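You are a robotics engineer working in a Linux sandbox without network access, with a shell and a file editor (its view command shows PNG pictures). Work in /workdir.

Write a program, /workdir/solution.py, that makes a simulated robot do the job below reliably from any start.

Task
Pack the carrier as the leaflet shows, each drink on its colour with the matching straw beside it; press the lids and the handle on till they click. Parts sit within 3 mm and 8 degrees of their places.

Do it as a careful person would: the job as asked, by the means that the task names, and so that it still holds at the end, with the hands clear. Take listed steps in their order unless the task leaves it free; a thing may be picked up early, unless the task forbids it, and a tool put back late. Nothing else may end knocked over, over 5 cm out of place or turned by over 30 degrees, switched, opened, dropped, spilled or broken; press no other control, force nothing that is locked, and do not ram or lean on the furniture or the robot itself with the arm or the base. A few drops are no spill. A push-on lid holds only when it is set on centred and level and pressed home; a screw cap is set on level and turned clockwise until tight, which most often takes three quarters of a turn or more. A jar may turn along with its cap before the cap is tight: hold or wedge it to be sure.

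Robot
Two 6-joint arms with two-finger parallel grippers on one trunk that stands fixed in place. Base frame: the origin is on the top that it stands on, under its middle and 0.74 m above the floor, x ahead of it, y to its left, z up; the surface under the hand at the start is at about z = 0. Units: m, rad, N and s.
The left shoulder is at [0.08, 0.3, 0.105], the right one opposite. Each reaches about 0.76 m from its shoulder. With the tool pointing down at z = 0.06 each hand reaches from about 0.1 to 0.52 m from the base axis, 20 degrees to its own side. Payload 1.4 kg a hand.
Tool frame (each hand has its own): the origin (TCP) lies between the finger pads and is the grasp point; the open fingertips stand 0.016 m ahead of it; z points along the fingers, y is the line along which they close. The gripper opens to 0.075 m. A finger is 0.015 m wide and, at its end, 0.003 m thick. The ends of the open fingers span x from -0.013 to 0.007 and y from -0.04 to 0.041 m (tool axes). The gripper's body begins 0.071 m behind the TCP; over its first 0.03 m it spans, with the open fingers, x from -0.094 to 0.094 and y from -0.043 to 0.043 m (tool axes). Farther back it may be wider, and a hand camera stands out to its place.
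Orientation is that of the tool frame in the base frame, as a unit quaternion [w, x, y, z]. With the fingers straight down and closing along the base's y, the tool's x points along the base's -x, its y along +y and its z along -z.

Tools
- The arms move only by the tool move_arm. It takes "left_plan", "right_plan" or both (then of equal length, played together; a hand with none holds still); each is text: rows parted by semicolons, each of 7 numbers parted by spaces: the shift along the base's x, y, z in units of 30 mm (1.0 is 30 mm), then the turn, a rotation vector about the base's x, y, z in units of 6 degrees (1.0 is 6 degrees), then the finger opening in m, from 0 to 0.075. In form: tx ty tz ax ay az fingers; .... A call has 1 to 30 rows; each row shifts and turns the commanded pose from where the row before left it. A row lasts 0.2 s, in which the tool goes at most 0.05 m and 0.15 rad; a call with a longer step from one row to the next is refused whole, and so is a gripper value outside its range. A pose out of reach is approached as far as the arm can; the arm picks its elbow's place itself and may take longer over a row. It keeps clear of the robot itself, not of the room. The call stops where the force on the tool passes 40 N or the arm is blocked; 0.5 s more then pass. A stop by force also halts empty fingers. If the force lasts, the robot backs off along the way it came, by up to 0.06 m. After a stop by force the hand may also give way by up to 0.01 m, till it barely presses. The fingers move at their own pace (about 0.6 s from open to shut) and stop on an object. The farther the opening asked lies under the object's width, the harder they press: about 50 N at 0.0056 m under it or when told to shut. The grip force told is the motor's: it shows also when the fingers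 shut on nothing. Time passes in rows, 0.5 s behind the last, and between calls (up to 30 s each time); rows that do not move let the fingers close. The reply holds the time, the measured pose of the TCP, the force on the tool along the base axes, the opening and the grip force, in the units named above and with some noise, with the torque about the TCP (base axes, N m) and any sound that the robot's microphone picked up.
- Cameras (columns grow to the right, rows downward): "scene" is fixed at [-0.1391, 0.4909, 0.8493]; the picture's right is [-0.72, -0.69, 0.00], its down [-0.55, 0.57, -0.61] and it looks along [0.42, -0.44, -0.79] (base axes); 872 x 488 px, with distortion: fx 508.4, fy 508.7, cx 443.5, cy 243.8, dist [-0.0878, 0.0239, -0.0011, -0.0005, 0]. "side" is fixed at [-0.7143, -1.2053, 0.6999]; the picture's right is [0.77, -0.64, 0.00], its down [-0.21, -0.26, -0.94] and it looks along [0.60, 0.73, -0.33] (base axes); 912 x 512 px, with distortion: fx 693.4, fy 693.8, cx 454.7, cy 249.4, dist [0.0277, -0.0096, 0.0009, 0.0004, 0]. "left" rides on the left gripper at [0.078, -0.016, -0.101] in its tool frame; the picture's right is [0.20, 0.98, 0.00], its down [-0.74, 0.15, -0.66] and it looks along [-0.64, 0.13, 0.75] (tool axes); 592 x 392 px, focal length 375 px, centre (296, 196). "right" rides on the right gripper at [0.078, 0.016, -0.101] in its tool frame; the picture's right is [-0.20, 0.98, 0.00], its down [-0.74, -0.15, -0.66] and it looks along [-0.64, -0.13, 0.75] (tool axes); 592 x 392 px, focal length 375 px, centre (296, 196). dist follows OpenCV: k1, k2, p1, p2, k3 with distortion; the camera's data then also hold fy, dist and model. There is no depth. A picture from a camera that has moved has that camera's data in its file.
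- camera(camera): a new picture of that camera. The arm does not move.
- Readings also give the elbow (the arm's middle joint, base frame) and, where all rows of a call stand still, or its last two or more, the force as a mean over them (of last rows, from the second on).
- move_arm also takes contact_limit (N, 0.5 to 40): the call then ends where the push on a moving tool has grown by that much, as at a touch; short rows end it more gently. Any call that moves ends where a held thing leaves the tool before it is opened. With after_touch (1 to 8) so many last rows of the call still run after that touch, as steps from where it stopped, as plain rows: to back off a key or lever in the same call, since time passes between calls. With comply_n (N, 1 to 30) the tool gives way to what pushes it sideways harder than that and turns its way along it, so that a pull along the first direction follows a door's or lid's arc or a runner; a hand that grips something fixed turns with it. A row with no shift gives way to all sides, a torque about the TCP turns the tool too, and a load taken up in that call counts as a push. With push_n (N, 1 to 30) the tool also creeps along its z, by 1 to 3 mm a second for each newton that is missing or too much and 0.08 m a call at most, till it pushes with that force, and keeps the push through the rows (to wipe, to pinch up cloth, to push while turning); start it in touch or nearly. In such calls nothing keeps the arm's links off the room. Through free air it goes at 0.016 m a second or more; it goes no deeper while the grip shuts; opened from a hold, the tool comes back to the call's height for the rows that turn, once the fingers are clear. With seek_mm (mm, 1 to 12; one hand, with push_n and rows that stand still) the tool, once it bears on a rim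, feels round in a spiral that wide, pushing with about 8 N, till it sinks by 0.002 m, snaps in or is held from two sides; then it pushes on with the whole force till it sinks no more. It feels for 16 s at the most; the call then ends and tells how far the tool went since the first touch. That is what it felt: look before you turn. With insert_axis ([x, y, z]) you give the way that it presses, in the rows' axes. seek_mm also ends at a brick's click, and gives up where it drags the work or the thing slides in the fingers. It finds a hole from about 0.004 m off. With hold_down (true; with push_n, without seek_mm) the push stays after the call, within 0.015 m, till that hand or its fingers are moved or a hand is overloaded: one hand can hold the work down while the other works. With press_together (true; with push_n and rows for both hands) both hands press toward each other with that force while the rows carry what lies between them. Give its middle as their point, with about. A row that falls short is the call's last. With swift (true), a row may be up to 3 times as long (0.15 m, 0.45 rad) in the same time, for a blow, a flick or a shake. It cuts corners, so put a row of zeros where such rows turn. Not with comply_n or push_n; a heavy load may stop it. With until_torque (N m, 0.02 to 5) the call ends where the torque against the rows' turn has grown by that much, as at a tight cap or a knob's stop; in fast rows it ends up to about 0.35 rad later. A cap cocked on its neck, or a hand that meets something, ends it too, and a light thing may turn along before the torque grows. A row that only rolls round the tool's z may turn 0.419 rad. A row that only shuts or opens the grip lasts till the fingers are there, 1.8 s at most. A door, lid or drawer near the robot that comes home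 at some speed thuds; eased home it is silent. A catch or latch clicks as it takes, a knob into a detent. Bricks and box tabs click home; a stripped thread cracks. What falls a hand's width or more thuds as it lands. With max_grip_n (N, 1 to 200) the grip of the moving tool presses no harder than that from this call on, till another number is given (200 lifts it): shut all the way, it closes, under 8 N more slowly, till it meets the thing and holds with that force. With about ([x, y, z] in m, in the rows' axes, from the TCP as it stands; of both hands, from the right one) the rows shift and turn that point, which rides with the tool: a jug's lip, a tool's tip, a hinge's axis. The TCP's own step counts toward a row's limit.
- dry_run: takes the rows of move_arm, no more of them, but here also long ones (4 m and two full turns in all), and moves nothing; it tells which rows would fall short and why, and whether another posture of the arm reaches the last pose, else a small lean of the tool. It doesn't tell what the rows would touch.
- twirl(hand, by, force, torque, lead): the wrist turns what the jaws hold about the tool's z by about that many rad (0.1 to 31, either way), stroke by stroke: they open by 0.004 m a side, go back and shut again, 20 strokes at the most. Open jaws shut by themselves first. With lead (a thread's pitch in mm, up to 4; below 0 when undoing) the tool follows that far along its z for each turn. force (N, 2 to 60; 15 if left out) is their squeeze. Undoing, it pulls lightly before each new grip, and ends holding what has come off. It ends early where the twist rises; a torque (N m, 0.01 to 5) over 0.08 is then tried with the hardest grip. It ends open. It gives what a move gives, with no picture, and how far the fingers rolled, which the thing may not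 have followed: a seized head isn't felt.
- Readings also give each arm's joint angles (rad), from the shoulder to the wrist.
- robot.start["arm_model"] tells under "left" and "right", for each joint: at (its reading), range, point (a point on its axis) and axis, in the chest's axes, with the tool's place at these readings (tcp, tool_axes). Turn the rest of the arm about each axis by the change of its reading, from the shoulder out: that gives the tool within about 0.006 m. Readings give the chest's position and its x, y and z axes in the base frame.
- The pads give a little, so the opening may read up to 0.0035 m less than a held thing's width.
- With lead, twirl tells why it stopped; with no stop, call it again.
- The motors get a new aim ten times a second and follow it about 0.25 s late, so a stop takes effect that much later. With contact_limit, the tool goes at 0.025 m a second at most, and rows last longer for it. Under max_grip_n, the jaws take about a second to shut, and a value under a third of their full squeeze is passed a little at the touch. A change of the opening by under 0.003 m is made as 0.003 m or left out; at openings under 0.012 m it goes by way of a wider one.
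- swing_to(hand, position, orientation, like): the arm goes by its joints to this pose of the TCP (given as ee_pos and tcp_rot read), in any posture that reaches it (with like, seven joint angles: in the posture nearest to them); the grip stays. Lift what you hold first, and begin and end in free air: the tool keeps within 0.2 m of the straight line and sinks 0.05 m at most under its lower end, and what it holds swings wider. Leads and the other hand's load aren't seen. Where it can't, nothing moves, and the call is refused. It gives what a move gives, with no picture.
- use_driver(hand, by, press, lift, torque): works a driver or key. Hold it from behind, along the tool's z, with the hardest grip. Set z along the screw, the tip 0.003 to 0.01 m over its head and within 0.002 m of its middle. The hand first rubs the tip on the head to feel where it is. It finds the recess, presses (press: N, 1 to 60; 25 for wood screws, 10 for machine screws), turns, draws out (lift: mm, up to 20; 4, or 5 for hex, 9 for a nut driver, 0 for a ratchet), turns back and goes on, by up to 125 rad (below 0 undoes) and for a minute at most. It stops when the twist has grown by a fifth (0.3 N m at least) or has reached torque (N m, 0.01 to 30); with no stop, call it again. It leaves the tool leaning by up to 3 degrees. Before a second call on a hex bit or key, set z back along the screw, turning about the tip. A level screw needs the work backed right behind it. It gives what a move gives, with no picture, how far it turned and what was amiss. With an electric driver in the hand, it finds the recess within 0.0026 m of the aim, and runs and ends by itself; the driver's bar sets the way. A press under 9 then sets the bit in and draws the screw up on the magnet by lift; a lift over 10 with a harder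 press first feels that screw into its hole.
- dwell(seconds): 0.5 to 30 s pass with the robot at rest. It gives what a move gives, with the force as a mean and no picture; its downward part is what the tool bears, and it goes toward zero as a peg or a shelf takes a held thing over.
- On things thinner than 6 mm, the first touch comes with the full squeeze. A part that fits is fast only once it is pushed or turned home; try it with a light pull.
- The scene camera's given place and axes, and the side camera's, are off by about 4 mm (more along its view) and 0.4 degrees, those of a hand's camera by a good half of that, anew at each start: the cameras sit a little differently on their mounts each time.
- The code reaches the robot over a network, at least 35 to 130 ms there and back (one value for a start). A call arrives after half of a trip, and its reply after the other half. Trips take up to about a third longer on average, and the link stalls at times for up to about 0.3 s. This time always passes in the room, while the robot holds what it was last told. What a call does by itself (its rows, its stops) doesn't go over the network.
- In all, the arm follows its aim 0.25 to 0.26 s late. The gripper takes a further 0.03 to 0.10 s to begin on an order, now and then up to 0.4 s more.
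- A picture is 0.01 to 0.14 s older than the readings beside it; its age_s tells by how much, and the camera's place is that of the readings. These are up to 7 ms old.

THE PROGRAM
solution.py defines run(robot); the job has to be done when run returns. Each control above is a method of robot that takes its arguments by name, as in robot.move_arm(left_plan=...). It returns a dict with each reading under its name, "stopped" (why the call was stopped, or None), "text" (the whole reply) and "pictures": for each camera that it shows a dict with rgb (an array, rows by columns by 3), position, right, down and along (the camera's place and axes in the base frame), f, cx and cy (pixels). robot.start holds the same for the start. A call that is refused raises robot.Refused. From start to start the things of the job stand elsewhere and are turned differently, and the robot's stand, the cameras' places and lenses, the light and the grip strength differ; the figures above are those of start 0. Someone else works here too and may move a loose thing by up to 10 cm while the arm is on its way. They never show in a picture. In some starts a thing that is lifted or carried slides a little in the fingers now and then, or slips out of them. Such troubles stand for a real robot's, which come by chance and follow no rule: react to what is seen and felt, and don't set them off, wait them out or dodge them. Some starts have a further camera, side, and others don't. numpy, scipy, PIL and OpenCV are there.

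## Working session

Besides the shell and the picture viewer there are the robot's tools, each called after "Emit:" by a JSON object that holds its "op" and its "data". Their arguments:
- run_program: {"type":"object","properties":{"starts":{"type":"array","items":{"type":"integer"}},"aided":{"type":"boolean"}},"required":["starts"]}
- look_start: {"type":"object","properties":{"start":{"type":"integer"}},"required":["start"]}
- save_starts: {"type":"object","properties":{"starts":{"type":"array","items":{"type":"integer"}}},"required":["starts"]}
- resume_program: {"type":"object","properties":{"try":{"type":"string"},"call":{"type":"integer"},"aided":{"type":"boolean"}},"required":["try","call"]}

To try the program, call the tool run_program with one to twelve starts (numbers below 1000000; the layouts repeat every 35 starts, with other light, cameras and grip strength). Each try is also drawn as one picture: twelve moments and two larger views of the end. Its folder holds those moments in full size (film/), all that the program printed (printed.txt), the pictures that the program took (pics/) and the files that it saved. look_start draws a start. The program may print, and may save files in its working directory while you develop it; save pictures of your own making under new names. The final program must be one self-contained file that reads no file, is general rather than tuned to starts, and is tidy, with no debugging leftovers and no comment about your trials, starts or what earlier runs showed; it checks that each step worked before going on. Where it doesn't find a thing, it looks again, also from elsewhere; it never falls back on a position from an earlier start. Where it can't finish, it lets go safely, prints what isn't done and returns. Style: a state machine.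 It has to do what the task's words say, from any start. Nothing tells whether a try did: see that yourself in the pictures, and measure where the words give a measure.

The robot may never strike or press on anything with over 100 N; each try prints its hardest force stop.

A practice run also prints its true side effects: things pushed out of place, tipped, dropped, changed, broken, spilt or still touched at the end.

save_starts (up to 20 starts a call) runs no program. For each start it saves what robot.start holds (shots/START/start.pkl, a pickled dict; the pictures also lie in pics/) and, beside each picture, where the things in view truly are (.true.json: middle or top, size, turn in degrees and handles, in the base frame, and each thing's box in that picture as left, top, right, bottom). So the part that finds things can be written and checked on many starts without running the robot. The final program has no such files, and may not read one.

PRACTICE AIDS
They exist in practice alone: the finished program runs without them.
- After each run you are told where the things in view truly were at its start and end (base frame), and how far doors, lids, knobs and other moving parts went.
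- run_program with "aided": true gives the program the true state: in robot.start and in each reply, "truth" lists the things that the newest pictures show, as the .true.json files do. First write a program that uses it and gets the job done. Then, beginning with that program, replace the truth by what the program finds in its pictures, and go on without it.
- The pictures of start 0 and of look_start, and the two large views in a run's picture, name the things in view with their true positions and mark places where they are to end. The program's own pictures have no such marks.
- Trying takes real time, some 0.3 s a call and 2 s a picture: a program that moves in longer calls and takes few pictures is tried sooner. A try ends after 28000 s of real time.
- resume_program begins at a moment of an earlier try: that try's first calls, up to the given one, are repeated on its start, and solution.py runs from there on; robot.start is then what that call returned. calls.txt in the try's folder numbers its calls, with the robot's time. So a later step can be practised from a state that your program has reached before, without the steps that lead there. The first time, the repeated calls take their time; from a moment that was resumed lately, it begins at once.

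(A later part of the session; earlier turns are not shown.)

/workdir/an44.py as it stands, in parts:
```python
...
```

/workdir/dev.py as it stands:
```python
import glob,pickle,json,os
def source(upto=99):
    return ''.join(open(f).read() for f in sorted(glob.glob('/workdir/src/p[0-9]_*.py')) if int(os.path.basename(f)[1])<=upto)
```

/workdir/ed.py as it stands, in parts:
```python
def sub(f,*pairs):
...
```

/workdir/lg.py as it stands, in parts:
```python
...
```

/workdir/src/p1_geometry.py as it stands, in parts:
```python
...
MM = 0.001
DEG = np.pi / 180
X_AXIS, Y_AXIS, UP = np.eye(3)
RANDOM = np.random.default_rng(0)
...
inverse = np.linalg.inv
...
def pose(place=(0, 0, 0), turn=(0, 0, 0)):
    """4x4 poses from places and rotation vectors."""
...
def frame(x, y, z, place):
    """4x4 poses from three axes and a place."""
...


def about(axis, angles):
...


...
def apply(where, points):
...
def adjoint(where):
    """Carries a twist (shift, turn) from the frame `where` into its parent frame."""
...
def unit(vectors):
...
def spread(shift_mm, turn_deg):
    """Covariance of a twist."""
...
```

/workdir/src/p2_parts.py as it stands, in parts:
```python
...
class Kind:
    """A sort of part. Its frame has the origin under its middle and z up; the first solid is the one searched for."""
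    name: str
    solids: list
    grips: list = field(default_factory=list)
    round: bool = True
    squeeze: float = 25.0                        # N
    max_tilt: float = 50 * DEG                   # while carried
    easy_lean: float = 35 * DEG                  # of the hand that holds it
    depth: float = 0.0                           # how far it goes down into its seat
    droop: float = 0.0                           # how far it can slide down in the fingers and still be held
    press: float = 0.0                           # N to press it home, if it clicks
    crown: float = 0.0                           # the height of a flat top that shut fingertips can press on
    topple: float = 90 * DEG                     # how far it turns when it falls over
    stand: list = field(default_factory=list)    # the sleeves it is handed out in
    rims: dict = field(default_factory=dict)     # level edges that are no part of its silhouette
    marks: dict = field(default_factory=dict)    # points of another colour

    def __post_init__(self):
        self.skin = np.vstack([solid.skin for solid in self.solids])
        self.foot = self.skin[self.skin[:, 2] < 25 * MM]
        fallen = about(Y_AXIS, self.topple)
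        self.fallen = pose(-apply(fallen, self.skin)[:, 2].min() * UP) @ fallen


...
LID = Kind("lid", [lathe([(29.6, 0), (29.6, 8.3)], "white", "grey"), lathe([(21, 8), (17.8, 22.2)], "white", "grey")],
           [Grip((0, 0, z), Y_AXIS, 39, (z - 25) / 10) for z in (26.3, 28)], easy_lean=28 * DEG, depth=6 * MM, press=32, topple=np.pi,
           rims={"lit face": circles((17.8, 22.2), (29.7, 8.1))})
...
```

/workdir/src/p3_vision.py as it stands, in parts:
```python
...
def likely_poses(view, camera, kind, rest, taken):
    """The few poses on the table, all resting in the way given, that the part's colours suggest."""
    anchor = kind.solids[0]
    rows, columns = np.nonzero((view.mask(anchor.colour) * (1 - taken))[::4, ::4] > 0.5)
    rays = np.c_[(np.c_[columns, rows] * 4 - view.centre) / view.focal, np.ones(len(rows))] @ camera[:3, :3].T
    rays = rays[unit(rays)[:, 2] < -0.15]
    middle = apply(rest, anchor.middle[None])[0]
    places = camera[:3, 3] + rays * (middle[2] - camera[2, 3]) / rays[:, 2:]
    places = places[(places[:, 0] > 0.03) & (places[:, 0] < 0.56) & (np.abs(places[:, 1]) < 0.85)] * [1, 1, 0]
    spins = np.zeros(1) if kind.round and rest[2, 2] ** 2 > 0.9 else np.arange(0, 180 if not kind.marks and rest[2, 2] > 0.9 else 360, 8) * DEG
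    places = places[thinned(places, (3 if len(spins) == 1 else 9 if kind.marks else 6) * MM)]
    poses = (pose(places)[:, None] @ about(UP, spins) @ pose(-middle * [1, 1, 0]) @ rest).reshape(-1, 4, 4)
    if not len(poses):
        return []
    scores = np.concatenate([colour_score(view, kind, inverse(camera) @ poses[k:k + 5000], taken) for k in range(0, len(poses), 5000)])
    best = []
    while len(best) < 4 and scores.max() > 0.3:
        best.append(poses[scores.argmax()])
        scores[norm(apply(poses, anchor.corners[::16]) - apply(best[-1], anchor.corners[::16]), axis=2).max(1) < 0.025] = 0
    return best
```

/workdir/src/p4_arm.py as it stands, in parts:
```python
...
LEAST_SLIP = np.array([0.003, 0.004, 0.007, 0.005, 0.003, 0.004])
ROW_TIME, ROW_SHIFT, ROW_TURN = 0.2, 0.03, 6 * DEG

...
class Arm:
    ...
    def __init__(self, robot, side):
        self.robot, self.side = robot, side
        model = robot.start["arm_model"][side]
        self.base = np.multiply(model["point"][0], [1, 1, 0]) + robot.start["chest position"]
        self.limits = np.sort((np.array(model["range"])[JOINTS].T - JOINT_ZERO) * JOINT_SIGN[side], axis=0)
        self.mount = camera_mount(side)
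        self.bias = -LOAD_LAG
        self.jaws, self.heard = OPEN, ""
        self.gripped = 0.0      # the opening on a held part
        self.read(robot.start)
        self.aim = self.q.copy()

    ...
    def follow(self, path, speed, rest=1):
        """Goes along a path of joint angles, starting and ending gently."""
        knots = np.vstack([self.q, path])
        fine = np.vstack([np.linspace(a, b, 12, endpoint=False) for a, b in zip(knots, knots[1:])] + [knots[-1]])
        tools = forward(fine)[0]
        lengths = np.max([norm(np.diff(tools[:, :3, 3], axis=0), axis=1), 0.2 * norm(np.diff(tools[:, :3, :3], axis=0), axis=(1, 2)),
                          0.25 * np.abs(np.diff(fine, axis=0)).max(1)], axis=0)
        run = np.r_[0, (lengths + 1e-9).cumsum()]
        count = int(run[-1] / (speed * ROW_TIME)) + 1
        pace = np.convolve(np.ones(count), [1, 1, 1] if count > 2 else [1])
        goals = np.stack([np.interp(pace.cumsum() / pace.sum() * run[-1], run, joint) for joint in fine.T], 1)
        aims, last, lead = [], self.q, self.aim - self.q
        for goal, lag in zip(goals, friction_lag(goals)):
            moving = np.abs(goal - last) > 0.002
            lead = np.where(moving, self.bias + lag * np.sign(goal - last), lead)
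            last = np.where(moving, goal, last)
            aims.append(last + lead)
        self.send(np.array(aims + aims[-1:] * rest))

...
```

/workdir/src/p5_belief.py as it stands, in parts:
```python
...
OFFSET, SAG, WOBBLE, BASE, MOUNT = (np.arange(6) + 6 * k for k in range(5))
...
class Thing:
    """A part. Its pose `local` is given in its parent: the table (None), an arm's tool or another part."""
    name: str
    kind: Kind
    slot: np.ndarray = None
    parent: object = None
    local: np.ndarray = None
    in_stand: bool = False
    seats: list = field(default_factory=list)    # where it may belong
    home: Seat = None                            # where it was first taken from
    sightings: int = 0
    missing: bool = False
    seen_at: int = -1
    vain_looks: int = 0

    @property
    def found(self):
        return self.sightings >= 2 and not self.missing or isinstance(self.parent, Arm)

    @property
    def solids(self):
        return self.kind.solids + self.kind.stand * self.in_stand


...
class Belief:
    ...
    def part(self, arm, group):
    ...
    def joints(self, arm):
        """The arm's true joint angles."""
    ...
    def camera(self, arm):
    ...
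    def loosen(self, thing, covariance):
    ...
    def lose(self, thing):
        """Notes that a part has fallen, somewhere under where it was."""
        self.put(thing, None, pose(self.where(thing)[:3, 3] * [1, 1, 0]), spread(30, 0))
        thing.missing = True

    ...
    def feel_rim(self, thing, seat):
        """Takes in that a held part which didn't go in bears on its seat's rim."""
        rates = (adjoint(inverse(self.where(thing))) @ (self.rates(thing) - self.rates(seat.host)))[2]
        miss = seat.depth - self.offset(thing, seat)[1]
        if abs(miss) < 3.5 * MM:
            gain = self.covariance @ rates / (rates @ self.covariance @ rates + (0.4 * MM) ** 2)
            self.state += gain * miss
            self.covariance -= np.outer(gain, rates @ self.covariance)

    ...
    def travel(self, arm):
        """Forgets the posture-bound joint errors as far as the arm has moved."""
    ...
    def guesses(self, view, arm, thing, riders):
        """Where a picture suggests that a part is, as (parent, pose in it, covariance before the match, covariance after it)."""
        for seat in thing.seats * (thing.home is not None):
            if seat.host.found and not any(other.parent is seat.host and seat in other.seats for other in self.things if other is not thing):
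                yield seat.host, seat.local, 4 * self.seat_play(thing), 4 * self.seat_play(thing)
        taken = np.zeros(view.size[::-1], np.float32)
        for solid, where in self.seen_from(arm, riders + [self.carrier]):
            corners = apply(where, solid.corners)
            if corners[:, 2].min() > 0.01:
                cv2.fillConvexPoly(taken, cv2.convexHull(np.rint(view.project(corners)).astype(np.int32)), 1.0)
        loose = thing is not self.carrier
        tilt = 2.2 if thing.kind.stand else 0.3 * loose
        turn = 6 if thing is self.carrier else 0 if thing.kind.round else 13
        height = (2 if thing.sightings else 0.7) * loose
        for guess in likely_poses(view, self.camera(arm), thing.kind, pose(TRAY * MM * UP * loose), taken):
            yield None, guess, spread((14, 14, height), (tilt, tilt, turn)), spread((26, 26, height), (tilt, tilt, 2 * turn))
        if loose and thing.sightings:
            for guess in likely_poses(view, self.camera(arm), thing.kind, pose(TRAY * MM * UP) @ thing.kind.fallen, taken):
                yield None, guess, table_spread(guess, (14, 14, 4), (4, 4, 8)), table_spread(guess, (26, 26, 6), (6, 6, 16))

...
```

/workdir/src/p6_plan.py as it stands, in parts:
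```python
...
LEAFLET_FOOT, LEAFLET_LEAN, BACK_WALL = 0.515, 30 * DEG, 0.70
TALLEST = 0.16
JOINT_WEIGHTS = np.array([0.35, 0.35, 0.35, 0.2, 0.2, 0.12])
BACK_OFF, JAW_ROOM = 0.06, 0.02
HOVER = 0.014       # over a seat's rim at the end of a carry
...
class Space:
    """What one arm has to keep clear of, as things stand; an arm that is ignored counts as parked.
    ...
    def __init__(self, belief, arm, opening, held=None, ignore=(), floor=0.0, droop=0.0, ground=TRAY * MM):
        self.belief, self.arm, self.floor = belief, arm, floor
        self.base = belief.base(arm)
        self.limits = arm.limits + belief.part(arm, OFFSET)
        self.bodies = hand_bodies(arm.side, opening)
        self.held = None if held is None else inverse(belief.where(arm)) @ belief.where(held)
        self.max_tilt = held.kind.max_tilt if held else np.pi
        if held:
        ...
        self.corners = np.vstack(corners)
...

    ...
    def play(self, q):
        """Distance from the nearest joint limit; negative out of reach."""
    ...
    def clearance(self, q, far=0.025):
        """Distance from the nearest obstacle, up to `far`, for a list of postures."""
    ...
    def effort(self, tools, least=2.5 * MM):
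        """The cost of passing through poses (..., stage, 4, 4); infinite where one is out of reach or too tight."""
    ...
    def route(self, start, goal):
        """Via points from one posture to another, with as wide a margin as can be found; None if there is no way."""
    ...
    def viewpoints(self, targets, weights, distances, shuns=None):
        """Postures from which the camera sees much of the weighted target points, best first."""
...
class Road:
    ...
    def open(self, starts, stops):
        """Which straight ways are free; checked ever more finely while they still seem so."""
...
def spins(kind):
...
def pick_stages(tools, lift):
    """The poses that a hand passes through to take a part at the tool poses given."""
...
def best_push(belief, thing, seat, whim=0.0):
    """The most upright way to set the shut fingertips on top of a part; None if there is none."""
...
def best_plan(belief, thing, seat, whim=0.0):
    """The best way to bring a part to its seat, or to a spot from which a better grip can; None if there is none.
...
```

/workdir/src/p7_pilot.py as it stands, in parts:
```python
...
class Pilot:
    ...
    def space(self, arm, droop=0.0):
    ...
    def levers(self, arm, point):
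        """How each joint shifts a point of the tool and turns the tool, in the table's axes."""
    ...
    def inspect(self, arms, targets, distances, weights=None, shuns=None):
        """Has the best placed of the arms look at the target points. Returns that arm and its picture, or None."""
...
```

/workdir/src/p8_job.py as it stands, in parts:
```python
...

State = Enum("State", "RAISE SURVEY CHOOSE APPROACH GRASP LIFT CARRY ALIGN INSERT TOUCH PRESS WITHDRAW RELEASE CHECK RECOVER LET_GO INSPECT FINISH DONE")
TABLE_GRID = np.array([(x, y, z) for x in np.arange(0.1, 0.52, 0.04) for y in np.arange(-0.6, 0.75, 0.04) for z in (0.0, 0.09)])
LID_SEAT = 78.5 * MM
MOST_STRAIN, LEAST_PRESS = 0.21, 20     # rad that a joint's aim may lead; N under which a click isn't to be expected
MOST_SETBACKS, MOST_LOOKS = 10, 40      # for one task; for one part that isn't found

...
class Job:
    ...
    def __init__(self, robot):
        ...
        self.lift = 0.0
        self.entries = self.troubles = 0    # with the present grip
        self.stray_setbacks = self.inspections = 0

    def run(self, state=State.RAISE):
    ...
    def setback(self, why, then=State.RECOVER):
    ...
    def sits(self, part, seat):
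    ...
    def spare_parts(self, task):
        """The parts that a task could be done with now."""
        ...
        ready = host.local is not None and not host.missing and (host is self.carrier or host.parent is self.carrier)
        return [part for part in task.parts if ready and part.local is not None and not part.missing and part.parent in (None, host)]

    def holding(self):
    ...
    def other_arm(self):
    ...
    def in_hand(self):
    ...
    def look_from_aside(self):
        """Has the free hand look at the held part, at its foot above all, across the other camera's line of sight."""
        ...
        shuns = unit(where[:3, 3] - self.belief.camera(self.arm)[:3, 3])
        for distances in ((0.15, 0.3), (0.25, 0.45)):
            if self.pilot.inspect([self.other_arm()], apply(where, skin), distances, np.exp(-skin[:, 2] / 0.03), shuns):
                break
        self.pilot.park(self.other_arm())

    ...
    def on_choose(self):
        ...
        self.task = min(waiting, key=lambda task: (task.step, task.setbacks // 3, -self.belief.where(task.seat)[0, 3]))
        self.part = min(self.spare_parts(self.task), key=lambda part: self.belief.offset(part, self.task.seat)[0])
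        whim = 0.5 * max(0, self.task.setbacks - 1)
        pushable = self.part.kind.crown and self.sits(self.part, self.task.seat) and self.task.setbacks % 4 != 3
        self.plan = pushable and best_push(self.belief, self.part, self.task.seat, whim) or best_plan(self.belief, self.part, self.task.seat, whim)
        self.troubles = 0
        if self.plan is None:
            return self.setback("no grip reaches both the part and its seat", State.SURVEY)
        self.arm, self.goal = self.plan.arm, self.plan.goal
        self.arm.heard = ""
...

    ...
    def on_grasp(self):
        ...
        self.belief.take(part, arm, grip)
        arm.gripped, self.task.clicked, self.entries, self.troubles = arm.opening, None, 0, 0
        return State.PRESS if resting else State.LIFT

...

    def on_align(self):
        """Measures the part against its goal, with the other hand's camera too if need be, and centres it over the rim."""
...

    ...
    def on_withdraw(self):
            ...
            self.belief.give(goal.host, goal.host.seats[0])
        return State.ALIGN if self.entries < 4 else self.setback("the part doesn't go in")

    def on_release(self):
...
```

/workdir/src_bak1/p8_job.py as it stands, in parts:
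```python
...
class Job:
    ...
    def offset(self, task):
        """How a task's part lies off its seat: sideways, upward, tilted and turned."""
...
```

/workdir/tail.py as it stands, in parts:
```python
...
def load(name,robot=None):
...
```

```bash
cd /workdir && python lg.py 019_start43 "lid of the yellow" | head -50
```

```text
APPROACH call 219 t 368 lid of the yellow drink right lean 22 grip (0, 0, 28)  op 51.8
 look 70 right seen 1 true [360. -295. 14.] tilt 0 yaw -90.0 err-vs-host [-0.5 -0.1 -1.1]
 look 71 right seen 1 true [360. -295. 14.] tilt 0 yaw -90.0 err-vs-host [-0.5 -0.1 -1.1]
GRASP 225 t378 op 58.8
 look 72 right seen 1 true [360. -295. 14.] tilt 0 yaw -90.0 err-vs-host [-0.5 -0.1 -1.1]
 settle 1 steps [0.3 -1.1 -0.9] [-0.2 0.3 0.2] -> [-0.2 -0.7 0.4] [-0.1 -0. 0.5] 0.8
LIFT 228 t381 op 40.0
 look 73 right seen 1 true [359. -295. 37.] tilt 0 yaw -89.0 err-vs-host [-0.6 0.2 -0.3] | off [353.9 57.9 -58.9] tilt 0.5 doubt [0.8 0.5 1.3]
CARRY 230 t383 op 40.0
ALIGN 233 t393 op 40.0
 look 74 right seen 1 true [318. 59. 118.] tilt 0 yaw -3.0 err-vs-host [0.2 1. -2.5] | off [2.1 2.9 19. ] tilt 1.1 doubt [1.7 0.6 1.8]
 look 75 right seen 1 true [317. 59. 110.] tilt 0 yaw -2.0 err-vs-host [-0.3 0.8 -2. ] | off [2.1 1.6 11.4] tilt 0.5 doubt [1.2 0.4 1.3]
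 look 76 left seen 1 true [316. 59. 109.] tilt 0 yaw -2.0 err-vs-host [0.9 -0.2 -1.9] | off [3.1 2. 10.5] tilt 0.5 doubt [0.5 0.8 0.5]
 settle 5 steps [-1.9 3.1 0.5] [0.4 -0.2 -0.3] -> [0.1 0.7 -0.3] [-0.5 -0.3 -3.6] 1.0
INSERT 246 t413 op 40.0
 look 77 right seen 1 true [313. 63. 103.] tilt 1 yaw 2.0 err-vs-host [0.8 0.3 -2. ] | off [-1.6 -2.5 4.4] tilt 0.6 doubt [0.5 0.4 0.5]
WITHDRAW 248 t415 op 40.0
ALIGN 249 t417 op 40.0
 look 78 right seen 1 true [312. 62. 115.] tilt 1 yaw 2.0 err-vs-host [-0.1 -0.2 -1. ] | off [-0.6 -3.5 17.4] tilt 1.0 doubt [0.6 0.5 0.4]
 look 79 right seen 1 true [312. 62. 109.] tilt 1 yaw -1.0 err-vs-host [0.1 -0.2 -1.4] | off [-0.9 -3.1 11.1] tilt 0.8 doubt [0.5 0.4 0.4]
 look 80 left seen 1 true [312. 61. 109.] tilt 1 yaw -1.0 err-vs-host [0. 0.5 -1.2] | off [-0.7 -3.1 11.3] tilt 0.9 doubt [0.4 0.3 0.3]
 settle 3 steps [3. -0.7 -0.3] [-0.1 -0.3 -1. ] -> [-0.4 0.6 -0.9] [-0.2 0.2 -2.3] 1.0
INSERT 258 t433 op 40.0
 look 81 right seen 1 true [313. 62. 103.] tilt 0 yaw 1.0 err-vs-host [0.2 -0.3 -1.4] | off [-0.8 -2. 5. ] tilt 0.5 doubt [0.4 0.3 0.3]
WITHDRAW 260 t435 op 40.0
ALIGN 261 t438 op 40.0
 look 82 right seen 1 true [312. 60. 114.] tilt 1 yaw 1.0 err-vs-host [0.3 0.2 -1.5] | off [0.8 -3. 15.9] tilt 0.2 doubt [0.6 0.4 0.4]
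 look 83 right seen 1 true [313. 62. 108.] tilt 1 yaw -1.0 err-vs-host [0.1 -0.2 -0.6] | off [-0.9 -2.1 10.8] tilt 0.9 doubt [0.5 0.3 0.4]
 look 84 left seen 1 true [313. 61. 109.] tilt 1 yaw -1.0 err-vs-host [0. 0.6 -1.5] | off [-0.8 -2.1 10.9] tilt 0.9 doubt [0.4 0.3 0.3]
 settle 1 steps [2.1 -1.8 0. ] [-0.1 -0.4 -1. ] -> [0.8 -0.1 0.3] [-0. -0.3 -0.2] 1.0
INSERT 271 t457 op 40.0
 look 85 right seen 1 true [315. 60. 103.] tilt 0 yaw -2.0 err-vs-host [0.2 0. -1.8] | off [0.9 -0.9 4.6] tilt 0.5 doubt [0.3 0.3 0.3]
WITHDRAW 273 t459 op 40.0
ALIGN 274 t462 op 40.0
 look 86 right seen 1 true [314. 58. 114.] tilt 1 yaw -2.0 err-vs-host [0.2 0.2 -1.2] | off [2.8 -0.8 16.3] tilt 0.7 doubt [0.5 0.4 0.4]
 look 87 right seen 1 true [314. 59. 108.] tilt 0 yaw -2.0 err-vs-host [0.5 -0.2 -1.3] | off [2.1 -0.3 10.1] tilt 0.6 doubt [0.5 0.3 0.4]
 look 88 left seen 1 true [314. 58. 108.] tilt 0 yaw -2.0 err-vs-host [0.6 0.8 -1.2] | off [2.1 -0.2 10.2] tilt 0.6 doubt [0.4 0.3 0.3]
 settle 2 steps [0.5 2.8 0.8] [0.5 -0. -0.1] -> [0. 0.6 0.1] [-0.4 -0.5 0.4] 0.9
INSERT 282 t477 op 40.0
 look 89 right seen 1 true [312. 62. 104.] tilt 1 yaw -2.0 err-vs-host [0.8 0.3 -2.1] | off [-1.4 -2.3 5.4] tilt 0.9 doubt [0.3 0.3 0.3]
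WITHDRAW 284 t479 op 40.0
SETBACK the part doesn't go in
RECOVER 285 t481 op 40.0
SURVEY 287 t483 op 40.0
CARRY 287 t483 op 40.0
ALIGN 288 t485 op 40.0
 look 90 right seen 1 true [314. 60. 116.] tilt 1 yaw -17.0 err-vs-host [-0.5 -0.9 0. ] | off [1.9 -1.5 19.5] tilt 0.7 doubt [0.5 0.4 0.4]
 look 91 right seen 1 true [314. 60. 107.] tilt 1 yaw -17.0 err-vs-host [-0. -0.3 0.2] | off [1.1 -0.9 10.7] tilt 0.5 doubt [0.4 0.3 0.4]
 settle 2 steps [0.9 1.2 0.3] [0.2 -0.5 -0.2] -> [-0.8 0.1 -0.1] [-0.1 -0.2 -0.1] 1.1
INSERT 293 t490 op 40.0
```

```bash
cd /workdir && cat ov.py; python ov.py 019_start47 x1.5 126 132 && echo ok
```

```text
import sys;from mont import mont
r=sys.argv[1];a=sys.argv[2:];sc=1
if a[0].startswith('x'):sc=float(a.pop(0)[1:])
fs=[f'runs/{x.split(":")[0] if ":" in x else r}/ov/%03d.jpg'%int(x.split(':')[-1]) for x in a];mont(fs,'view/a.png',3 if len(fs)>4 else 2,sc,a)
ok
```

View /workdir/view/a.png

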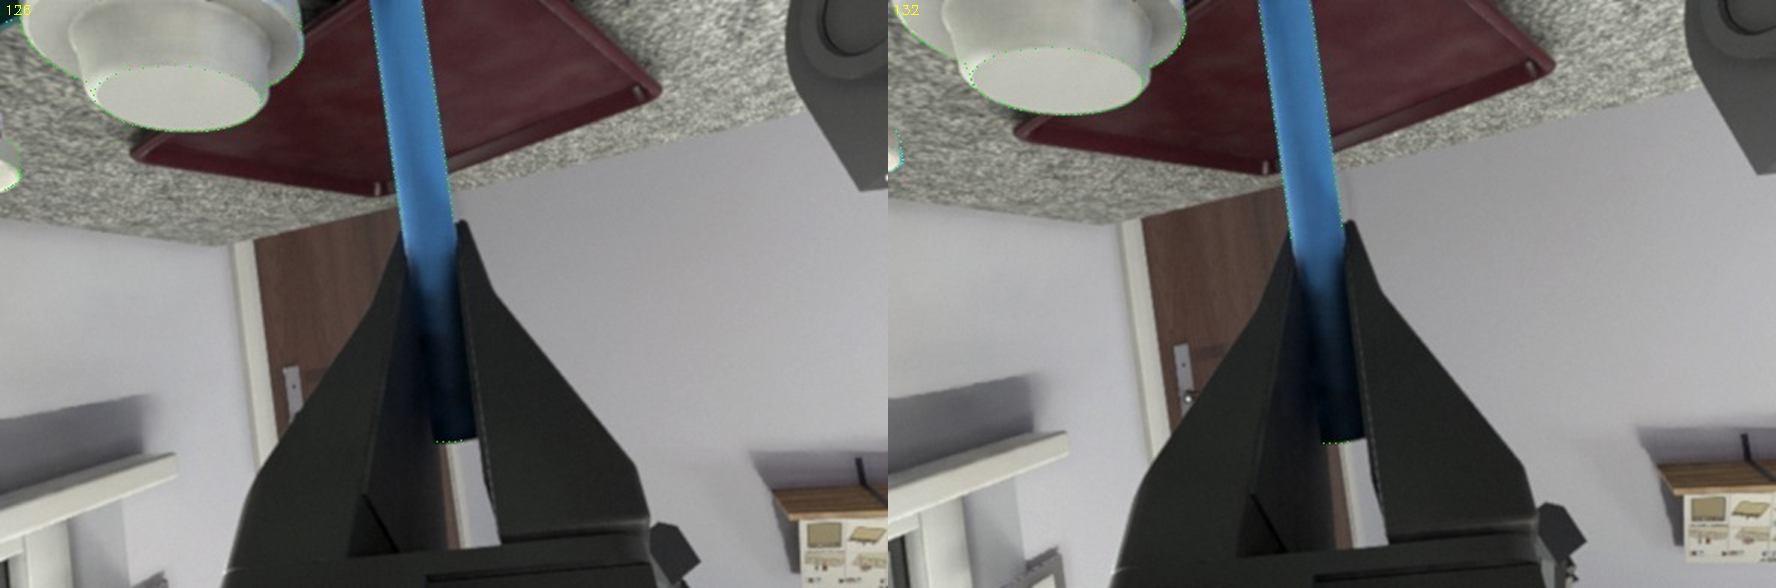

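```bash
cd /workdir && cat > an53.py <<'EOF'
from rp import *
np.set_printoptions(precision=2,suppress=True,linewidth=200)
j=load(sys.argv[1])['job'];b=j.belief;arm=j.other_arm();sp=j.pilot.space(arm)
skin,where=j.part.kind.skin,b.where(j.part);targets=apply(where,skin);weights=np.exp(-skin[:,2]/.03);weights/=weights.sum()
print(where[:3,3],j.pilot.floor,np.degrees(b.joints(arm)),np.degrees(b.joints(j.arm)),sp.clearance(b.joints(arm)[None]))
for distances in ((0.15,0.3),(0.25,0.45)):
    count=12000
    aims = targets[RANDOM.choice(len(targets), count, p=weights)]
    height, bearing = RANDOM.uniform(20 * DEG, 88 * DEG, count), RANDOM.uniform(0, 2 * np.pi, count)
    along = -np.c_[np.cos(height) * np.cos(bearing), np.cos(height) * np.sin(bearing), np.sin(height)]
    right = unit(np.cross(along, RANDOM.normal(size=(count, 3))))
    cameras = frame(right, np.cross(along, right), along, aims - along * RANDOM.uniform(*distances, (count, 1))) @ about(X_AXIS, -12 * DEG)
    q = sp.joints(cameras @ inverse(arm.mount))
    u=sp.play(q)>0.1;print('play',u.sum());u&=np.abs(q[:,4])<1;print(u.sum());u&=np.abs(q[:,0])<1.7;print(u.sum());u=np.nonzero(u)[0];u=u[sp.height(q[u])>0.02];print('h',len(u))
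    c=sp.clearance(q[u]);print('clear',(c>0.024).sum(),(c>0.01).sum())
    V=sp.viewpoints(targets,weights,distances,unit(where[:3,3]-b.camera(j.arm)[:3,3]));print(len(V))
    for s,q in V[:3]:print(s,np.degrees(q),sp.route(b.joints(arm),q) is not None)
EOF
OMP_NUM_THREADS=1 timeout 500 python an53.py runs/019_start47/st/0475_INSERT.pkl
```

```text
[0.22 0.26 0.05] 0.0 [ 55.48 -18.99  93.52  45.59  -0.59   0.35] [72.85 38.92 54.41 39.71  4.98 -2.67] [0.03]
play 877
862
775
h 722
clear 0 13
0
play 0
0
0
h 0
clear 0 0
0
```

```bash
cd /workdir && cat > an54.py <<'EOF'
# joint motion during dips, for retries and all
from rp import *
np.set_printoptions(precision=1,suppress=True,linewidth=220)
for run in sys.argv[2:]:
    C=pickle.load(open(f'runs/{run}/calls.pkl','rb'));N={c['n']:c for c in C}
    fs=sorted(glob.glob(f'runs/{run}/st/[0-9]*.pkl'))
    for f,g in zip(fs,fs[1:]):
        if f.endswith('INSERT.pkl'):
            d=load(f);j=d['job']
            if sys.argv[1] not in j.task.name:continue
            c=N[d['n']+1];p=N.get(d['n']);lev=j.pilot.levers(j.arm,j.in_hand()[:3,3])[:3]
            dq=c['q']-c['q0']
            print(run[4:],j.arm.side[0],g[-12:-4].split('_')[-1][:5],'lead0',(j.arm.aim-j.arm.q)*1000,'dq',dq*1000,'lead1',(c['aim']-c['q'])*1000,'move',lev@dq*1000)
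EOF
OMP_NUM_THREADS=1 timeout 500 python an54.py lid 019_start43 019_start45 019_start46 019_start38
```

```text
start43 r WITHD lead0 [  5.4 -24.5   8.  -14.6 -10.3  11. ] dq [  0.1  28.2 -19.2  11.6   0.    4. ] lead1 [  5.3  26.7  27.2 -26.2 -10.4   7. ] move [ 0.4  0.7 -8.1]
start43 r PRESS lead0 [ -1.5 -46.1  45.2 -34.3   9.8 -10. ] dq [ -2.3  13.7  15.9 -14.3   1.8  -2.7] lead1 [  0.8  35.3  29.3 -20.    7.9  -7.3] move [  1.1  -0.4 -10.4]
start43 r WITHD lead0 [  7.3 -31.9  24.2 -17.6   9.5  -7.4] dq [ 1.1 16.3  2.6 -3.  -0.4 -0.1] lead1 [  6.2  37.5  21.6 -14.6   9.9  -7.3] move [-0.1  0.3 -6.9]
start43 r PRESS lead0 [  4.6 -28.5  16.1 -13.6 -12.7  18.8] dq [ 1.3 25.2  2.3 -3.9 -4.3 10.9] lead1 [ 3.3 24.4 13.8 -9.7 -8.4  7.9] move [  0.    0.2 -10.2]
start43 r WITHD lead0 [  7.3 -25.6   9.  -10.3  18.  -16.7] dq [ 1.5 17.   4.8 -5.2  6.8 -7.1] lead1 [ 5.9 34.4  4.2 -5.1 11.2 -9.7] move [-1.   1.2 -8.2]
start43 r WITHD lead0 [  1.1 -26.6  17.9 -18.4  14.3 -12.1] dq [ 0.5 17.3  2.4 -2.4  4.1 -4. ] lead1 [  0.6  35.3  15.5 -16.   10.1  -8.1] move [-0.5  0.5 -7.8]
start43 r WITHD lead0 [  1.4 -24.8  11.1 -11.5 -18.2   8.8] dq [ 0.5 11.1  8.2 -9.8 -8.6  2. ] lead1 [ 0.9 38.6  3.  -1.7 -9.6  6.8] move [ 1.5 -0.4 -6.8]
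start43 r WITHD lead0 [  1.1 -24.4   9.8 -11.2  14.  -13.5] dq [ 0.6 14.2  1.8 -0.9  4.2 -5.1] lead1 [  0.5  35.9   8.  -10.2   9.8  -8.4] move [-0.7  0.3 -6.4]
start43 r PRESS lead0 [  5.4 -28.5  16.6 -15.4  13.3  -9.7] dq [ -0.6  15.5  17.6 -13.1   5.8  -4. ] lead1 [ 6.  34.6 -0.9 -2.3  7.5 -5.7] move [ -0.9  -0.4 -11.1]
start43 r PRESS lead0 [  6.4 -18.4  10.8  -9.1   9.2   9.7] dq [-0.8 25.7  7.4 -4.5  3.6 -0.1] lead1 [ 7.2 30.   3.4 -4.6  5.7  9.8] move [ -0.8  -0.4 -10.2]
start45 l PRESS lead0 [  5.3 -16.3   4.5  -9.5  15.8  12.7] dq [-0.3 30.   5.2 -6.3  3.8  5. ] lead1 [ 5.6 24.7 -0.7 -3.2 11.9  7.7] move [  0.1   0.9 -10.7]
start45 l PRESS lead0 [  8.4 -21.1  10.2 -11.1  13.6 -10.7] dq [ 0.3 26.5  7.6 -6.8  1.2 -6.9] lead1 [ 8.1 28.1  2.7 -4.3 12.4 -3.8] move [ -0.    0.1 -10.7]
start45 l WITHD lead0 [  5.9   8.3   9.4 -19.   12.5   9.1] dq [ 0.2 37.  -2.1 -5.   4.2  3. ] lead1 [  5.6  27.   11.5 -14.    8.3   6.1] move [ 1.7  0.9 -7.7]
start45 l PRESS lead0 [ -2.2  -9.4  10.7 -13.3  12.3   8.3] dq [-0.2 46.5  3.2 -6.2  1.9  5. ] lead1 [-2.  22.5  7.4 -7.1 10.4  3.3] move [  0.6   0.5 -11.3]
start45 l PRESS lead0 [  6.2  12.8  12.7 -15.3  -9.   -8.2] dq [-0.1 37.4  1.3 -3.1 -0.  -6. ] lead1 [  6.3  21.9  11.4 -12.2  -9.   -2.2] move [ 0.1 -0.3 -9.6]
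start46 l WITHD lead0 [-1.3  7.7 14.2 17.3 -9.6 19.5] dq [-1.6 16.9  1.6  3.6  0.2 11. ] lead1 [ 0.3 31.3 12.6 13.7 -9.7  8.5] move [-1.3  0.4 -5.9]
start46 l PRESS lead0 [ 4.9  9.9  2.7 -3.2 -7.  16.6] dq [ 0.8 32.5  1.7 -1.  -1.6  9.1] lead1 [ 4.1 17.8  1.1 -2.2 -5.4  7.5] move [ -0.1   0.5 -10.8]
start46 l PRESS lead0 [ 4.4 11.8  5.6 -2.8 12.3 -8.2] dq [-0.4 30.5  2.  -1.1  4.8 -4.9] lead1 [ 4.8 18.9  3.7 -1.7  7.4 -3.3] move [ -0.1   0.8 -10.7]
start46 l PRESS lead0 [ 12.5 -11.8   9.5  -5.3   5.1  29.5] dq [ 4.6 51.9  2.  -2.9 -1.1 11.7] lead1 [ 7.9 16.8  7.5 -2.4  6.2 17.8] move [  0.6   1.3 -10.6]
start46 r PRESS lead0 [  3.5 -29.7   3.8 -15.2 -10.7 -10.7] dq [ 0.8 21.5  3.5 -3.4 -2.8 -1.9] lead1 [  2.8  28.3   0.3 -11.8  -8.   -8.8] move [  0.4  -0.1 -10.9]
start38 l WITHD lead0 [  4.6 -11.8  -8.2  24.6  -5.    8.4] dq [-0.5 20.1 -3.5 11.5 -0.2  2. ] lead1 [ 5.1 30.7 -4.8 13.1 -4.8  6.5] move [-2.3  0.4 -6.6]
start38 l PRESS lead0 [ 1.9 17.   0.2 12.3 -8.4 11.4] dq [ 0.5 28.7  0.  -0.4 -3.2  5.9] lead1 [ 1.4 23.9  0.2 12.8 -5.2  5.5] move [ -0.2  -0.1 -10.3]
start38 l PRESS lead0 [  5.2 -17.5   6.1  -8.1  -7.6  15.3] dq [-0.7 26.2  7.  -9.2 -1.4  7.2] lead1 [ 5.9 28.2 -0.9  1.1 -6.2  8.1] move [  0.4  -0.1 -10.3]
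start38 l PRESS lead0 [ 3.2 -8.4 -0.2 -4.9 -4.9 10.4] dq [-0.6 44.3 -0.6 -0.9  1.6  4.8] lead1 [ 3.8 25.7  0.4 -4.  -6.5  5.6] move [  0.3   0.4 -11.2]
start38 l PRESS lead0 [ -8.9  -8.4   6.6 -11.   -9.3  12.2] dq [ -2.3  49.2   0.5 -12.7 -15.3  11. ] lead1 [-6.5 28.1  6.1  1.7  5.9  1.2] move [ 3.  -3.2 -9.6]
```

```bash
cd /workdir && python lg.py 019_start47 "handle" | head -70; ls runs/019_start47/st | grep -v look | tail -40 | tr '\n' ' '
```

```text
APPROACH call 665 t 942 handle right lean 45 grip (0, 0, 134)  op 22.5
 look 180 right seen 1 true [380. -182. 74.] tilt 0 yaw -91.0 err-vs-host [1.7 1.5 0.1]
 look 181 right seen 1 true [380. -182. 74.] tilt 0 yaw -91.0 err-vs-host [1.7 1.5 0.1]
GRASP 672 t955 op 37.7
 look 182 right seen 1 true [380. -182. 74.] tilt 0 yaw -91.0 err-vs-host [1.7 1.5 0.1]
 settle 1 steps [0.2 -0.3 -2.2] [-0.1 0.3 0.2] -> [0.9 -0.8 0.4] [0.1 -0.2 -0. ] 1.0
LIFT 675 t957 op 17.1
 SHIFT handle held [-0. -2.7 -6.1] [-1.4 0. -0. ]
 look 183 right seen 1 true [379. -183. 98.] tilt 1 yaw -90.0 err-vs-host [2.8 1. 0.1] | off [-28.6 384.8 18.7] tilt 1.2 doubt [1.1 1.7 0.7]
CARRY 677 t959 op 17.1
SETBACK no way to the seat
RECOVER 677 t959 op 17.1
SURVEY 679 t962 op 17.1
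CARRY 679 t962 op 17.1
SETBACK no way to the seat
RECOVER 679 t962 op 17.1
SURVEY 681 t964 op 17.1
CARRY 681 t964 op 17.1
SETBACK no way to the seat
RECOVER 681 t964 op 17.1
SURVEY 683 t966 op 17.1
CARRY 683 t966 op 17.1
ALIGN 684 t967 op 17.1
 look 184 right seen 1 true [377. -182. 101.] tilt 1 yaw -90.0 err-vs-host [1.8 0.9 -0.7] | off [-1.2 3.6 26.2] tilt 0.8 doubt [2. 2.9 0.6]
 look 185 right seen 1 true [378. -182. 93.] tilt 1 yaw -90.0 err-vs-host [1.7 1.1 -0.2] | off [-0.4 1.4 18.7] tilt 0.4 doubt [2. 2.9 0.6]
 settle 3 steps [3. 1.2 1.3] [0.5 -0.7 -0.1] -> [0.5 -0.1 1.1] [0.1 -0.1 -0.1] 0.8
INSERT 690 t971 op 17.1
 look 186 right seen 1 true [381. -182. 74.] tilt 0 yaw -90.0 err-vs-host [1.7 0.5 0.1] | off [-1. -1.1 0. ] tilt 0.1 doubt [1.9 2.8 0.6]
RELEASE 693 t976 op 17.1
CHECK 695 t980 op 37.1
 look 187 right seen 1 true [381. -182. 74.] tilt 0 yaw -90.0 err-vs-host [2.4 0.2 0.3]
SETBACK set down, to be taken up another way
SURVEY 696 t980 op 37.1
APPROACH call 696 t 980 handle right lean 45 grip (0, 0, 134)  op 37.1
 look 188 right seen 1 true [381. -182. 74.] tilt 0 yaw -90.0 err-vs-host [2.6 0.2 0.2]
 look 189 right seen 1 true [381. -182. 74.] tilt 0 yaw -90.0 err-vs-host [2.7 -0.3 0.1]
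GRASP 702 t988 op 37.1
 look 190 right seen 1 true [381. -182. 74.] tilt 0 yaw -90.0 err-vs-host [2.2 0.2 0.3]
 settle 2 steps [-2.4 -0.9 -1.4] [-0.4 0.6 0.3] -> [-1.2 -0.6 0.3] [-0.1 0.1 -0.2] 0.9
LIFT 706 t990 op 17.1
 look 191 right seen 1 true [380. -182. 107.] tilt 0 yaw -90.0 err-vs-host [2.9 -0.7 0.5] | off [-28.2 385.2 28.1] tilt 0.3 doubt [1.1 1.5 0.7]
CARRY 708 t992 op 17.1
ALIGN 711 t1002 op 17.1
 look 192 right seen 1 true [332. 197. 105.] tilt 1 yaw 3.0 err-vs-host [-1. -0.4 -0.1] | off [-4.2 3.3 25.5] tilt 0.6 doubt [0.8 1.1 0.4]
 look 193 right seen 1 true [330. 196. 96.] tilt 0 yaw 3.0 err-vs-host [0.3 -0.3 -0. ] | off [-4.3 3.9 16.5] tilt 0.3 doubt [0.7 1. 0.4]
 look 194 left seen 1 true [329. 196. 96.] tilt 0 yaw 3.0 err-vs-host [1.2 -0.3 -0.3] | off [-4.1 4.1 16.2] tilt 0.4 doubt [0.6 0.7 0.3]
 settle 5 steps [-3.9 4.7 3.8] [1. -0.3 0.8] -> [0.1 -0.5 0.6] [-0. -0.2 -0.4] 0.9
INSERT 724 t1025 op 17.1
 look 195 right seen 1 true [326. 199. 79.] tilt 0 yaw 4.0 err-vs-host [0.3 -0.8 0.4] | off [-0.1 0.6 -0.1] tilt 0.2 doubt [0.5 0.7 0.3]
PRESS 727 t1030 op 17.1
 look 196 right seen 1 true [326. 199. 79.] tilt 0 yaw 4.0 err-vs-host [-0.1 -0.2 0.2] | off [0. -0.3 -0.2] tilt 0.3 doubt [0.5 0.6 0.3]
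RELEASE 729 t1032 op 17.1
CHECK 731 t1037 op 29.1
 look 197 right seen 1 true [326. 199. 79.] tilt 0 yaw 4.0 err-vs-host [0. 0.3 0.5] | off [0.1 -0.1 0.1] tilt 0.1 doubt [0.5 0.6 0.3]
SETBACK set down, to be taken up another way
SURVEY 732 t1037 op 29.1
TOUCH 732 t1037 op 23.0
 look 198 left seen 1 true [326. 199. 79.] tilt 0 yaw 4.0 err-vs-host [0.1 0.1 0.6] | off [0.1 -0. 0.1] tilt 0.1 doubt [0.5 0.5 0.2]
 look 199 left seen 1 true [326. 199. 79.] tilt 0 yaw 4.0 err-vs-host [0.1 0.1 0.6] | off [0. -0. 0.1] tilt 0.1 doubt [0.5 0.5 0.2]
 settle 3 steps [-4.6 -1.1 -3.7] [-0.2 -0.4 -0.1] -> [0.6 1.1 0. ] [0.1 -1.6 0.6] 1.1
PRESS 743 t1057 op 0.0
 TEXT None ['heard: snap']
RELEASE 747 t1062 op 0.0
CHECK 748 t1065 op 0.0
 look 200 left seen 1 true [326. 199. 78.] tilt 0 yaw 4.0 err-vs-host [-0.4 0.2 1.4] | off [0.2 -0.2 -0. ] tilt 0.2 doubt [0.6 0.6 0.3]
SURVEY 749 t1065 op 0.0
0672_GRASP.pkl 0675_LIFT.pkl 0677_CARRY.pkl 0677_RECOVER.pkl 0679_CARRY.pkl 0679_CHOOSE.pkl 0679_RECOVER.pkl 0679_SURVEY.pkl 0681_CARRY.pkl 0681_CHOOSE.pkl 0681_RECOVER.pkl 0681_SURVEY.pkl 0683_CARRY.pkl 0683_CHOOSE.pkl 0683_SURVEY.pkl 0684_ALIGN.pkl 0690_INSERT.pkl 0693_RELEASE.pkl 0695_CHECK.pkl 0696_APPROACH.pkl 0696_CHOOSE.pkl 0696_SURVEY.pkl 0702_GRASP.pkl 0706_LIFT.pkl 0708_CARRY.pkl 0711_ALIGN.pkl 0724_INSERT.pkl 0727_PRESS.pkl 0729_RELEASE.pkl 0731_CHECK.pkl 0732_CHOOSE.pkl 0732_SURVEY.pkl 0732_TOUCH.pkl 0743_PRESS.pkl 0747_RELEASE.pkl 0748_CHECK.pkl 0749_CHOOSE.pkl 0749_INSPECT.pkl 0749_SURVEY.pkl 0757_FINISH.pkl 
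```

```bash
cd /workdir && cat > an55.py <<'EOF'
from rp import *
np.set_printoptions(precision=3,suppress=True,linewidth=200)
for f in sys.argv[1:]:
    j=load(f)['job'];b=j.belief
    space = Space(b, j.arm, j.arm.opening + JAW_ROOM / 2, ignore=[j.part])
    turns, height = spins(j.part.kind), j.goal.depth + j.part.kind.droop + HOVER
    T=pick_stages(b.where(j.goal) @ turns @ inverse(j.in_hand()), height);q=space.joints(T)
    for k in range(len(q)):print(space.play(q[k]),space.clearance(np.nan_to_num(q[k]))*1000,np.degrees(q[k,-1]))
    print(space.effort(T,least=0))
EOF
OMP_NUM_THREADS=1 timeout 500 python an55.py runs/019_start47/st/0677_CARRY.pkl runs/019_start47/st/0708_CARRY.pkl $(ls runs/017_start24/st/*CARRY.pkl | tail -4 | head -1)
```

```text
[ 0.499  0.38   0.449 -1.   ] [25. 25. 25. 25.] [ 55.838     nan     nan     nan  26.054 -29.366]
[-1. -1. -1. -1.] [25. 25. 25. 25.] [ 65.037     nan     nan     nan -18.841 157.174]
[inf inf]
[0.615 0.505 0.567 0.414] [25. 25. 25. 25.] [ 55.603  51.41   27.961  62.801  27.16  -28.769]
[-1. -1. -1. -1.] [25. 25. 25. 25.] [ 65.197     nan     nan     nan -19.507 157.894]
[0.427   inf]
[-1. -1. -1. -1.] [25. 25. 25. 25.] [ 62.877     nan     nan     nan  -9.708 165.354]
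[ 0.445  0.304  0.385 -1.   ] [25. 25. 25. 25.] [ 58.509     nan     nan     nan  13.335 -17.525]
[inf inf]
```

```bash
cd /workdir && cp -r src src_bak5 && cat ed.py && cat > e12.py <<'EOF'
from ed import *
sub('p2','''    topple: float = 90 * DEG                     # how far it turns when it falls over
''','''    topples: bool = True                         # when it is dropped
''','''about(Y_AXIS, self.topple)''','''about(Y_AXIS, 90 * DEG)''','topple=np.pi','topples=False')
sub('p3','if kind.round and rest[2, 2] ** 2 > 0.9 else np.arange(0, 180 if not kind.marks and rest[2, 2] > 0.9 else 360, 8) * DEG',
 'if kind.round and upright else np.arange(0, 180 if upright and not kind.marks else 360, 8) * DEG',
 '''    anchor = kind.solids[0]
    rows, columns''','''    anchor, upright = kind.solids[0], rest[2, 2] > 0.9
    rows, columns''')
sub('p5','''    missing: bool = False
''','''    missing: bool = False
    dropped: bool = False
''','''spread(30, 0))
        thing.missing = True''','''spread(30, 0))
        thing.missing = thing.dropped = True''','if loose and thing.sightings:','if thing.dropped and thing.kind.topples:',
'''        """Takes in that a held part which didn't go in bears on its seat's rim."""
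''','''        """Takes in that a held part which didn't go in bears on its seat's rim, and may have turned in the fingers."""
        to_part = adjoint(inverse(thing.local))
        self.loosen(thing, to_part @ spread(0, (0, 1.0, 0)) @ to_part.T)
''')
sub('p4','''        aims, last, lead = [], self.q, self.aim - self.q
''','''        aims, last, lead = [], self.q, self.bias + (self.aim - self.q - self.bias).clip(-STEADY_LEAD, STEADY_LEAD)
''','''ROW_TIME, ROW_SHIFT''','''STEADY_LEAD = np.array([np.inf] * 4 + [0.006, 0.005])      # under which a joint stays stuck while others move
ROW_TIME, ROW_SHIFT''','# the opening on a held part','# the least width of a held part')
sub('p6','''        self.limits = arm.limits + belief.part(arm, OFFSET)
''','''        self.limits = arm.limits + belief.part(arm, OFFSET)
        self.limits[0, 2] = STRAIGHTEST_ELBOW
''','''TALLEST = 0.16
''','''TALLEST = 0.16
STRAIGHTEST_ELBOW = 0.44
''')
sub('p8','ALIGN INSERT','SHOW ALIGN INSERT',
'''LID_SEAT = 78.5 * MM
''','''LID_SEAT = 78.5 * MM
BETWEEN_ARMS = np.array([0.3, 0.0, 0.16])
''',
'''        self.entries = self.troubles = 0    # with the present grip
''','''        self.entries = self.troubles = 0    # with the present grip
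        self.seen_from_aside = False        # since the part last touched a rim
''',
'''        return [part for part in task.parts if ready and part.local is not None and not part.missing and part.parent in (None, host)]
''','''        parts = [part for part in task.parts if ready and part.local is not None and not part.missing and part.parent in (None, host)]
        return [part for part in parts if part.parent is host] or parts
''',
'''        for distances in ((0.15, 0.3), (0.25, 0.45)):
            if self.pilot.inspect([self.other_arm()], apply(where, skin), distances, np.exp(-skin[:, 2] / 0.03), shuns):
                break
''','''        self.seen_from_aside = any(self.pilot.inspect([self.other_arm()], apply(where, skin), distances, np.exp(-skin[:, 2] / 0.03), shuns)
                                   for distances in ((0.15, 0.3), (0.25, 0.45)))
''',
'''        self.part = min(self.spare_parts(self.task), key=lambda part: self.belief.offset(part, self.task.seat)[0])
        whim = 0.5 * max(0, self.task.setbacks - 1)
        pushable = self.part.kind.crown and self.sits(self.part, self.task.seat) and self.task.setbacks % 4 != 3
        self.plan = pushable and best_push(self.belief, self.part, self.task.seat, whim) or best_plan(self.belief, self.part, self.task.seat, whim)
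        self.troubles = 0
        if self.plan is None:
            return self.setback("no grip reaches both the part and its seat", State.SURVEY)
''','''        seat, whim, self.troubles = self.task.seat, 0.5 * max(0, self.task.setbacks - 1), 0
        for part in sorted(self.spare_parts(self.task), key=lambda part: self.belief.offset(part, seat)[0]):
            pushable = part.kind.crown and self.sits(part, seat) and self.task.setbacks % 4 != 3
            self.part, self.plan = part, pushable and best_push(self.belief, part, seat, whim) or best_plan(self.belief, part, seat, whim)
            if self.plan:
                break
        else:
            self.part.missing = self.part.parent is None
            return self.setback("no grip reaches both the part and its seat", State.SURVEY)
''',
'''        arm.gripped, self.task.clicked, self.entries, self.troubles = arm.opening, None, 0, 0
''','''        arm.gripped = min(way.width for way in part.kind.grips) * MM
        self.task.clicked, self.entries, self.troubles = None, 0, 0
''',
'''    def on_align(self):''','''    def on_show(self):
        """Holds a part out between the arms, where the other hand can see how it sits in the fingers."""
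        space = self.pilot.space(self.arm)
        tools = pose(BETWEEN_ARMS) @ about(UP, np.arange(0, 360, 15) * DEG) @ inverse(self.in_hand())
        costs = space.effort(tools[:, None])
        if np.isfinite(costs.min()) and self.pilot.travel(self.arm, space.joints(tools[costs.argmin()])):
            self.look_from_aside()
        return State.CARRY

    def on_align(self):''',
'''        return State.ALIGN if self.entries < 4 else self.setback("the part doesn't go in")
''','''        if self.entries < (4 if self.seen_from_aside or self.entries < 2 else 2):
            return State.ALIGN
        return self.setback("the part doesn't go in", State.RECOVER if self.seen_from_aside else State.SHOW)
''')
EOF
python e12.py && grep -n "seen_from_aside" src/p8_job.py; OMP_NUM_THREADS=1 timeout 500 python an44.py $(ls runs | grep -E '^019_') 2>&1 | tail -40
```

```text
def sub(f,*pairs):
    import glob
    p=glob.glob(f'/workdir/src/{f}*')[0] if f[0]=='p' and f[1].isdigit() else '/workdir/'+f;s=open(p).read()
    for a,b in zip(pairs[::2],pairs[1::2]):
        assert s.count(a)==1,(s.count(a),a[:80]);s=s.replace(a,b)
    open(p,'w').write(s)
def cut(f,start,end,new):
    import glob
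    p=glob.glob(f'/workdir/src/{f}*')[0] if f[0]=='p' and f[1].isdigit() else '/workdir/'+f;s=open(p).read()
    assert s.count(start)==1,(s.count(start),start);i=s.index(start);j=len(s) if end is None else s.index(end,i+1);open(p,'w').write(s[:i]+new+s[j:])
62:        self.seen_from_aside = False        # since the part last touched a rim
144:        self.seen_from_aside = any(self.pilot.inspect([self.other_arm()], apply(where, skin), distances, np.exp(-skin[:, 2] / 0.03), shuns)
359:        if self.entries < (4 if self.seen_from_aside or self.entries < 2 else 2):
361:        return self.setback("the part doesn't go in", State.RECOVER if self.seen_from_aside else State.SHOW)
019_start35 15
019_start36 15
019_start38 15 
    lid 4#8 lift[ 1.8 -0.1  1.1] all[ 2.5 -0.2  0.7] rot[0.1 0.1 0. ] dop0.0 
    handle#15 lift[ 0.1  0.1 -0.1] all[ 0.   0.6 -3.9] rot[-0.5 -0.2 -0.2] dop0.0
019_start39 15
019_start40 13
019_start41 15
019_start42 15
019_start43 15
019_start44 15 
    green drink#1 lift[0.2 0.2 0.4] all[-0.2 -0.1  6.4] rot[ 0.2 -0.1  0.2] dop-0.9
019_start45 15 
    pink drink#1 lift[-0.1 -0.  -0.1] all[-0.2 -0.1  4.2] rot[ 0.5 -0.8  0. ] dop-0.3 
    bottle#10 lift[-0.1  0.3  0.2] all[ 0.1 -0.3 -4.1] rot[-1.  -0.4  0.1] dop0.0 
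    handle#15 lift[ 0.1  0.4 -1.6] all[ 0.1  0.2 -3.1] rot[-0.2 -0.4 -0.2] dop0.0
019_start46 15
019_start47 17 
    blue drink#4 lift[  0.5   0.7 -20.5] all[  0.6   0.9 -20.8] rot[-0.3  0.2 -0. ] dop0.8 
    handle#16 lift[ 0.1  0.7 -6.2] all[ 0.1  1.1 -6. ] rot[-1.6  0.1 -0. ] dop0.0
```

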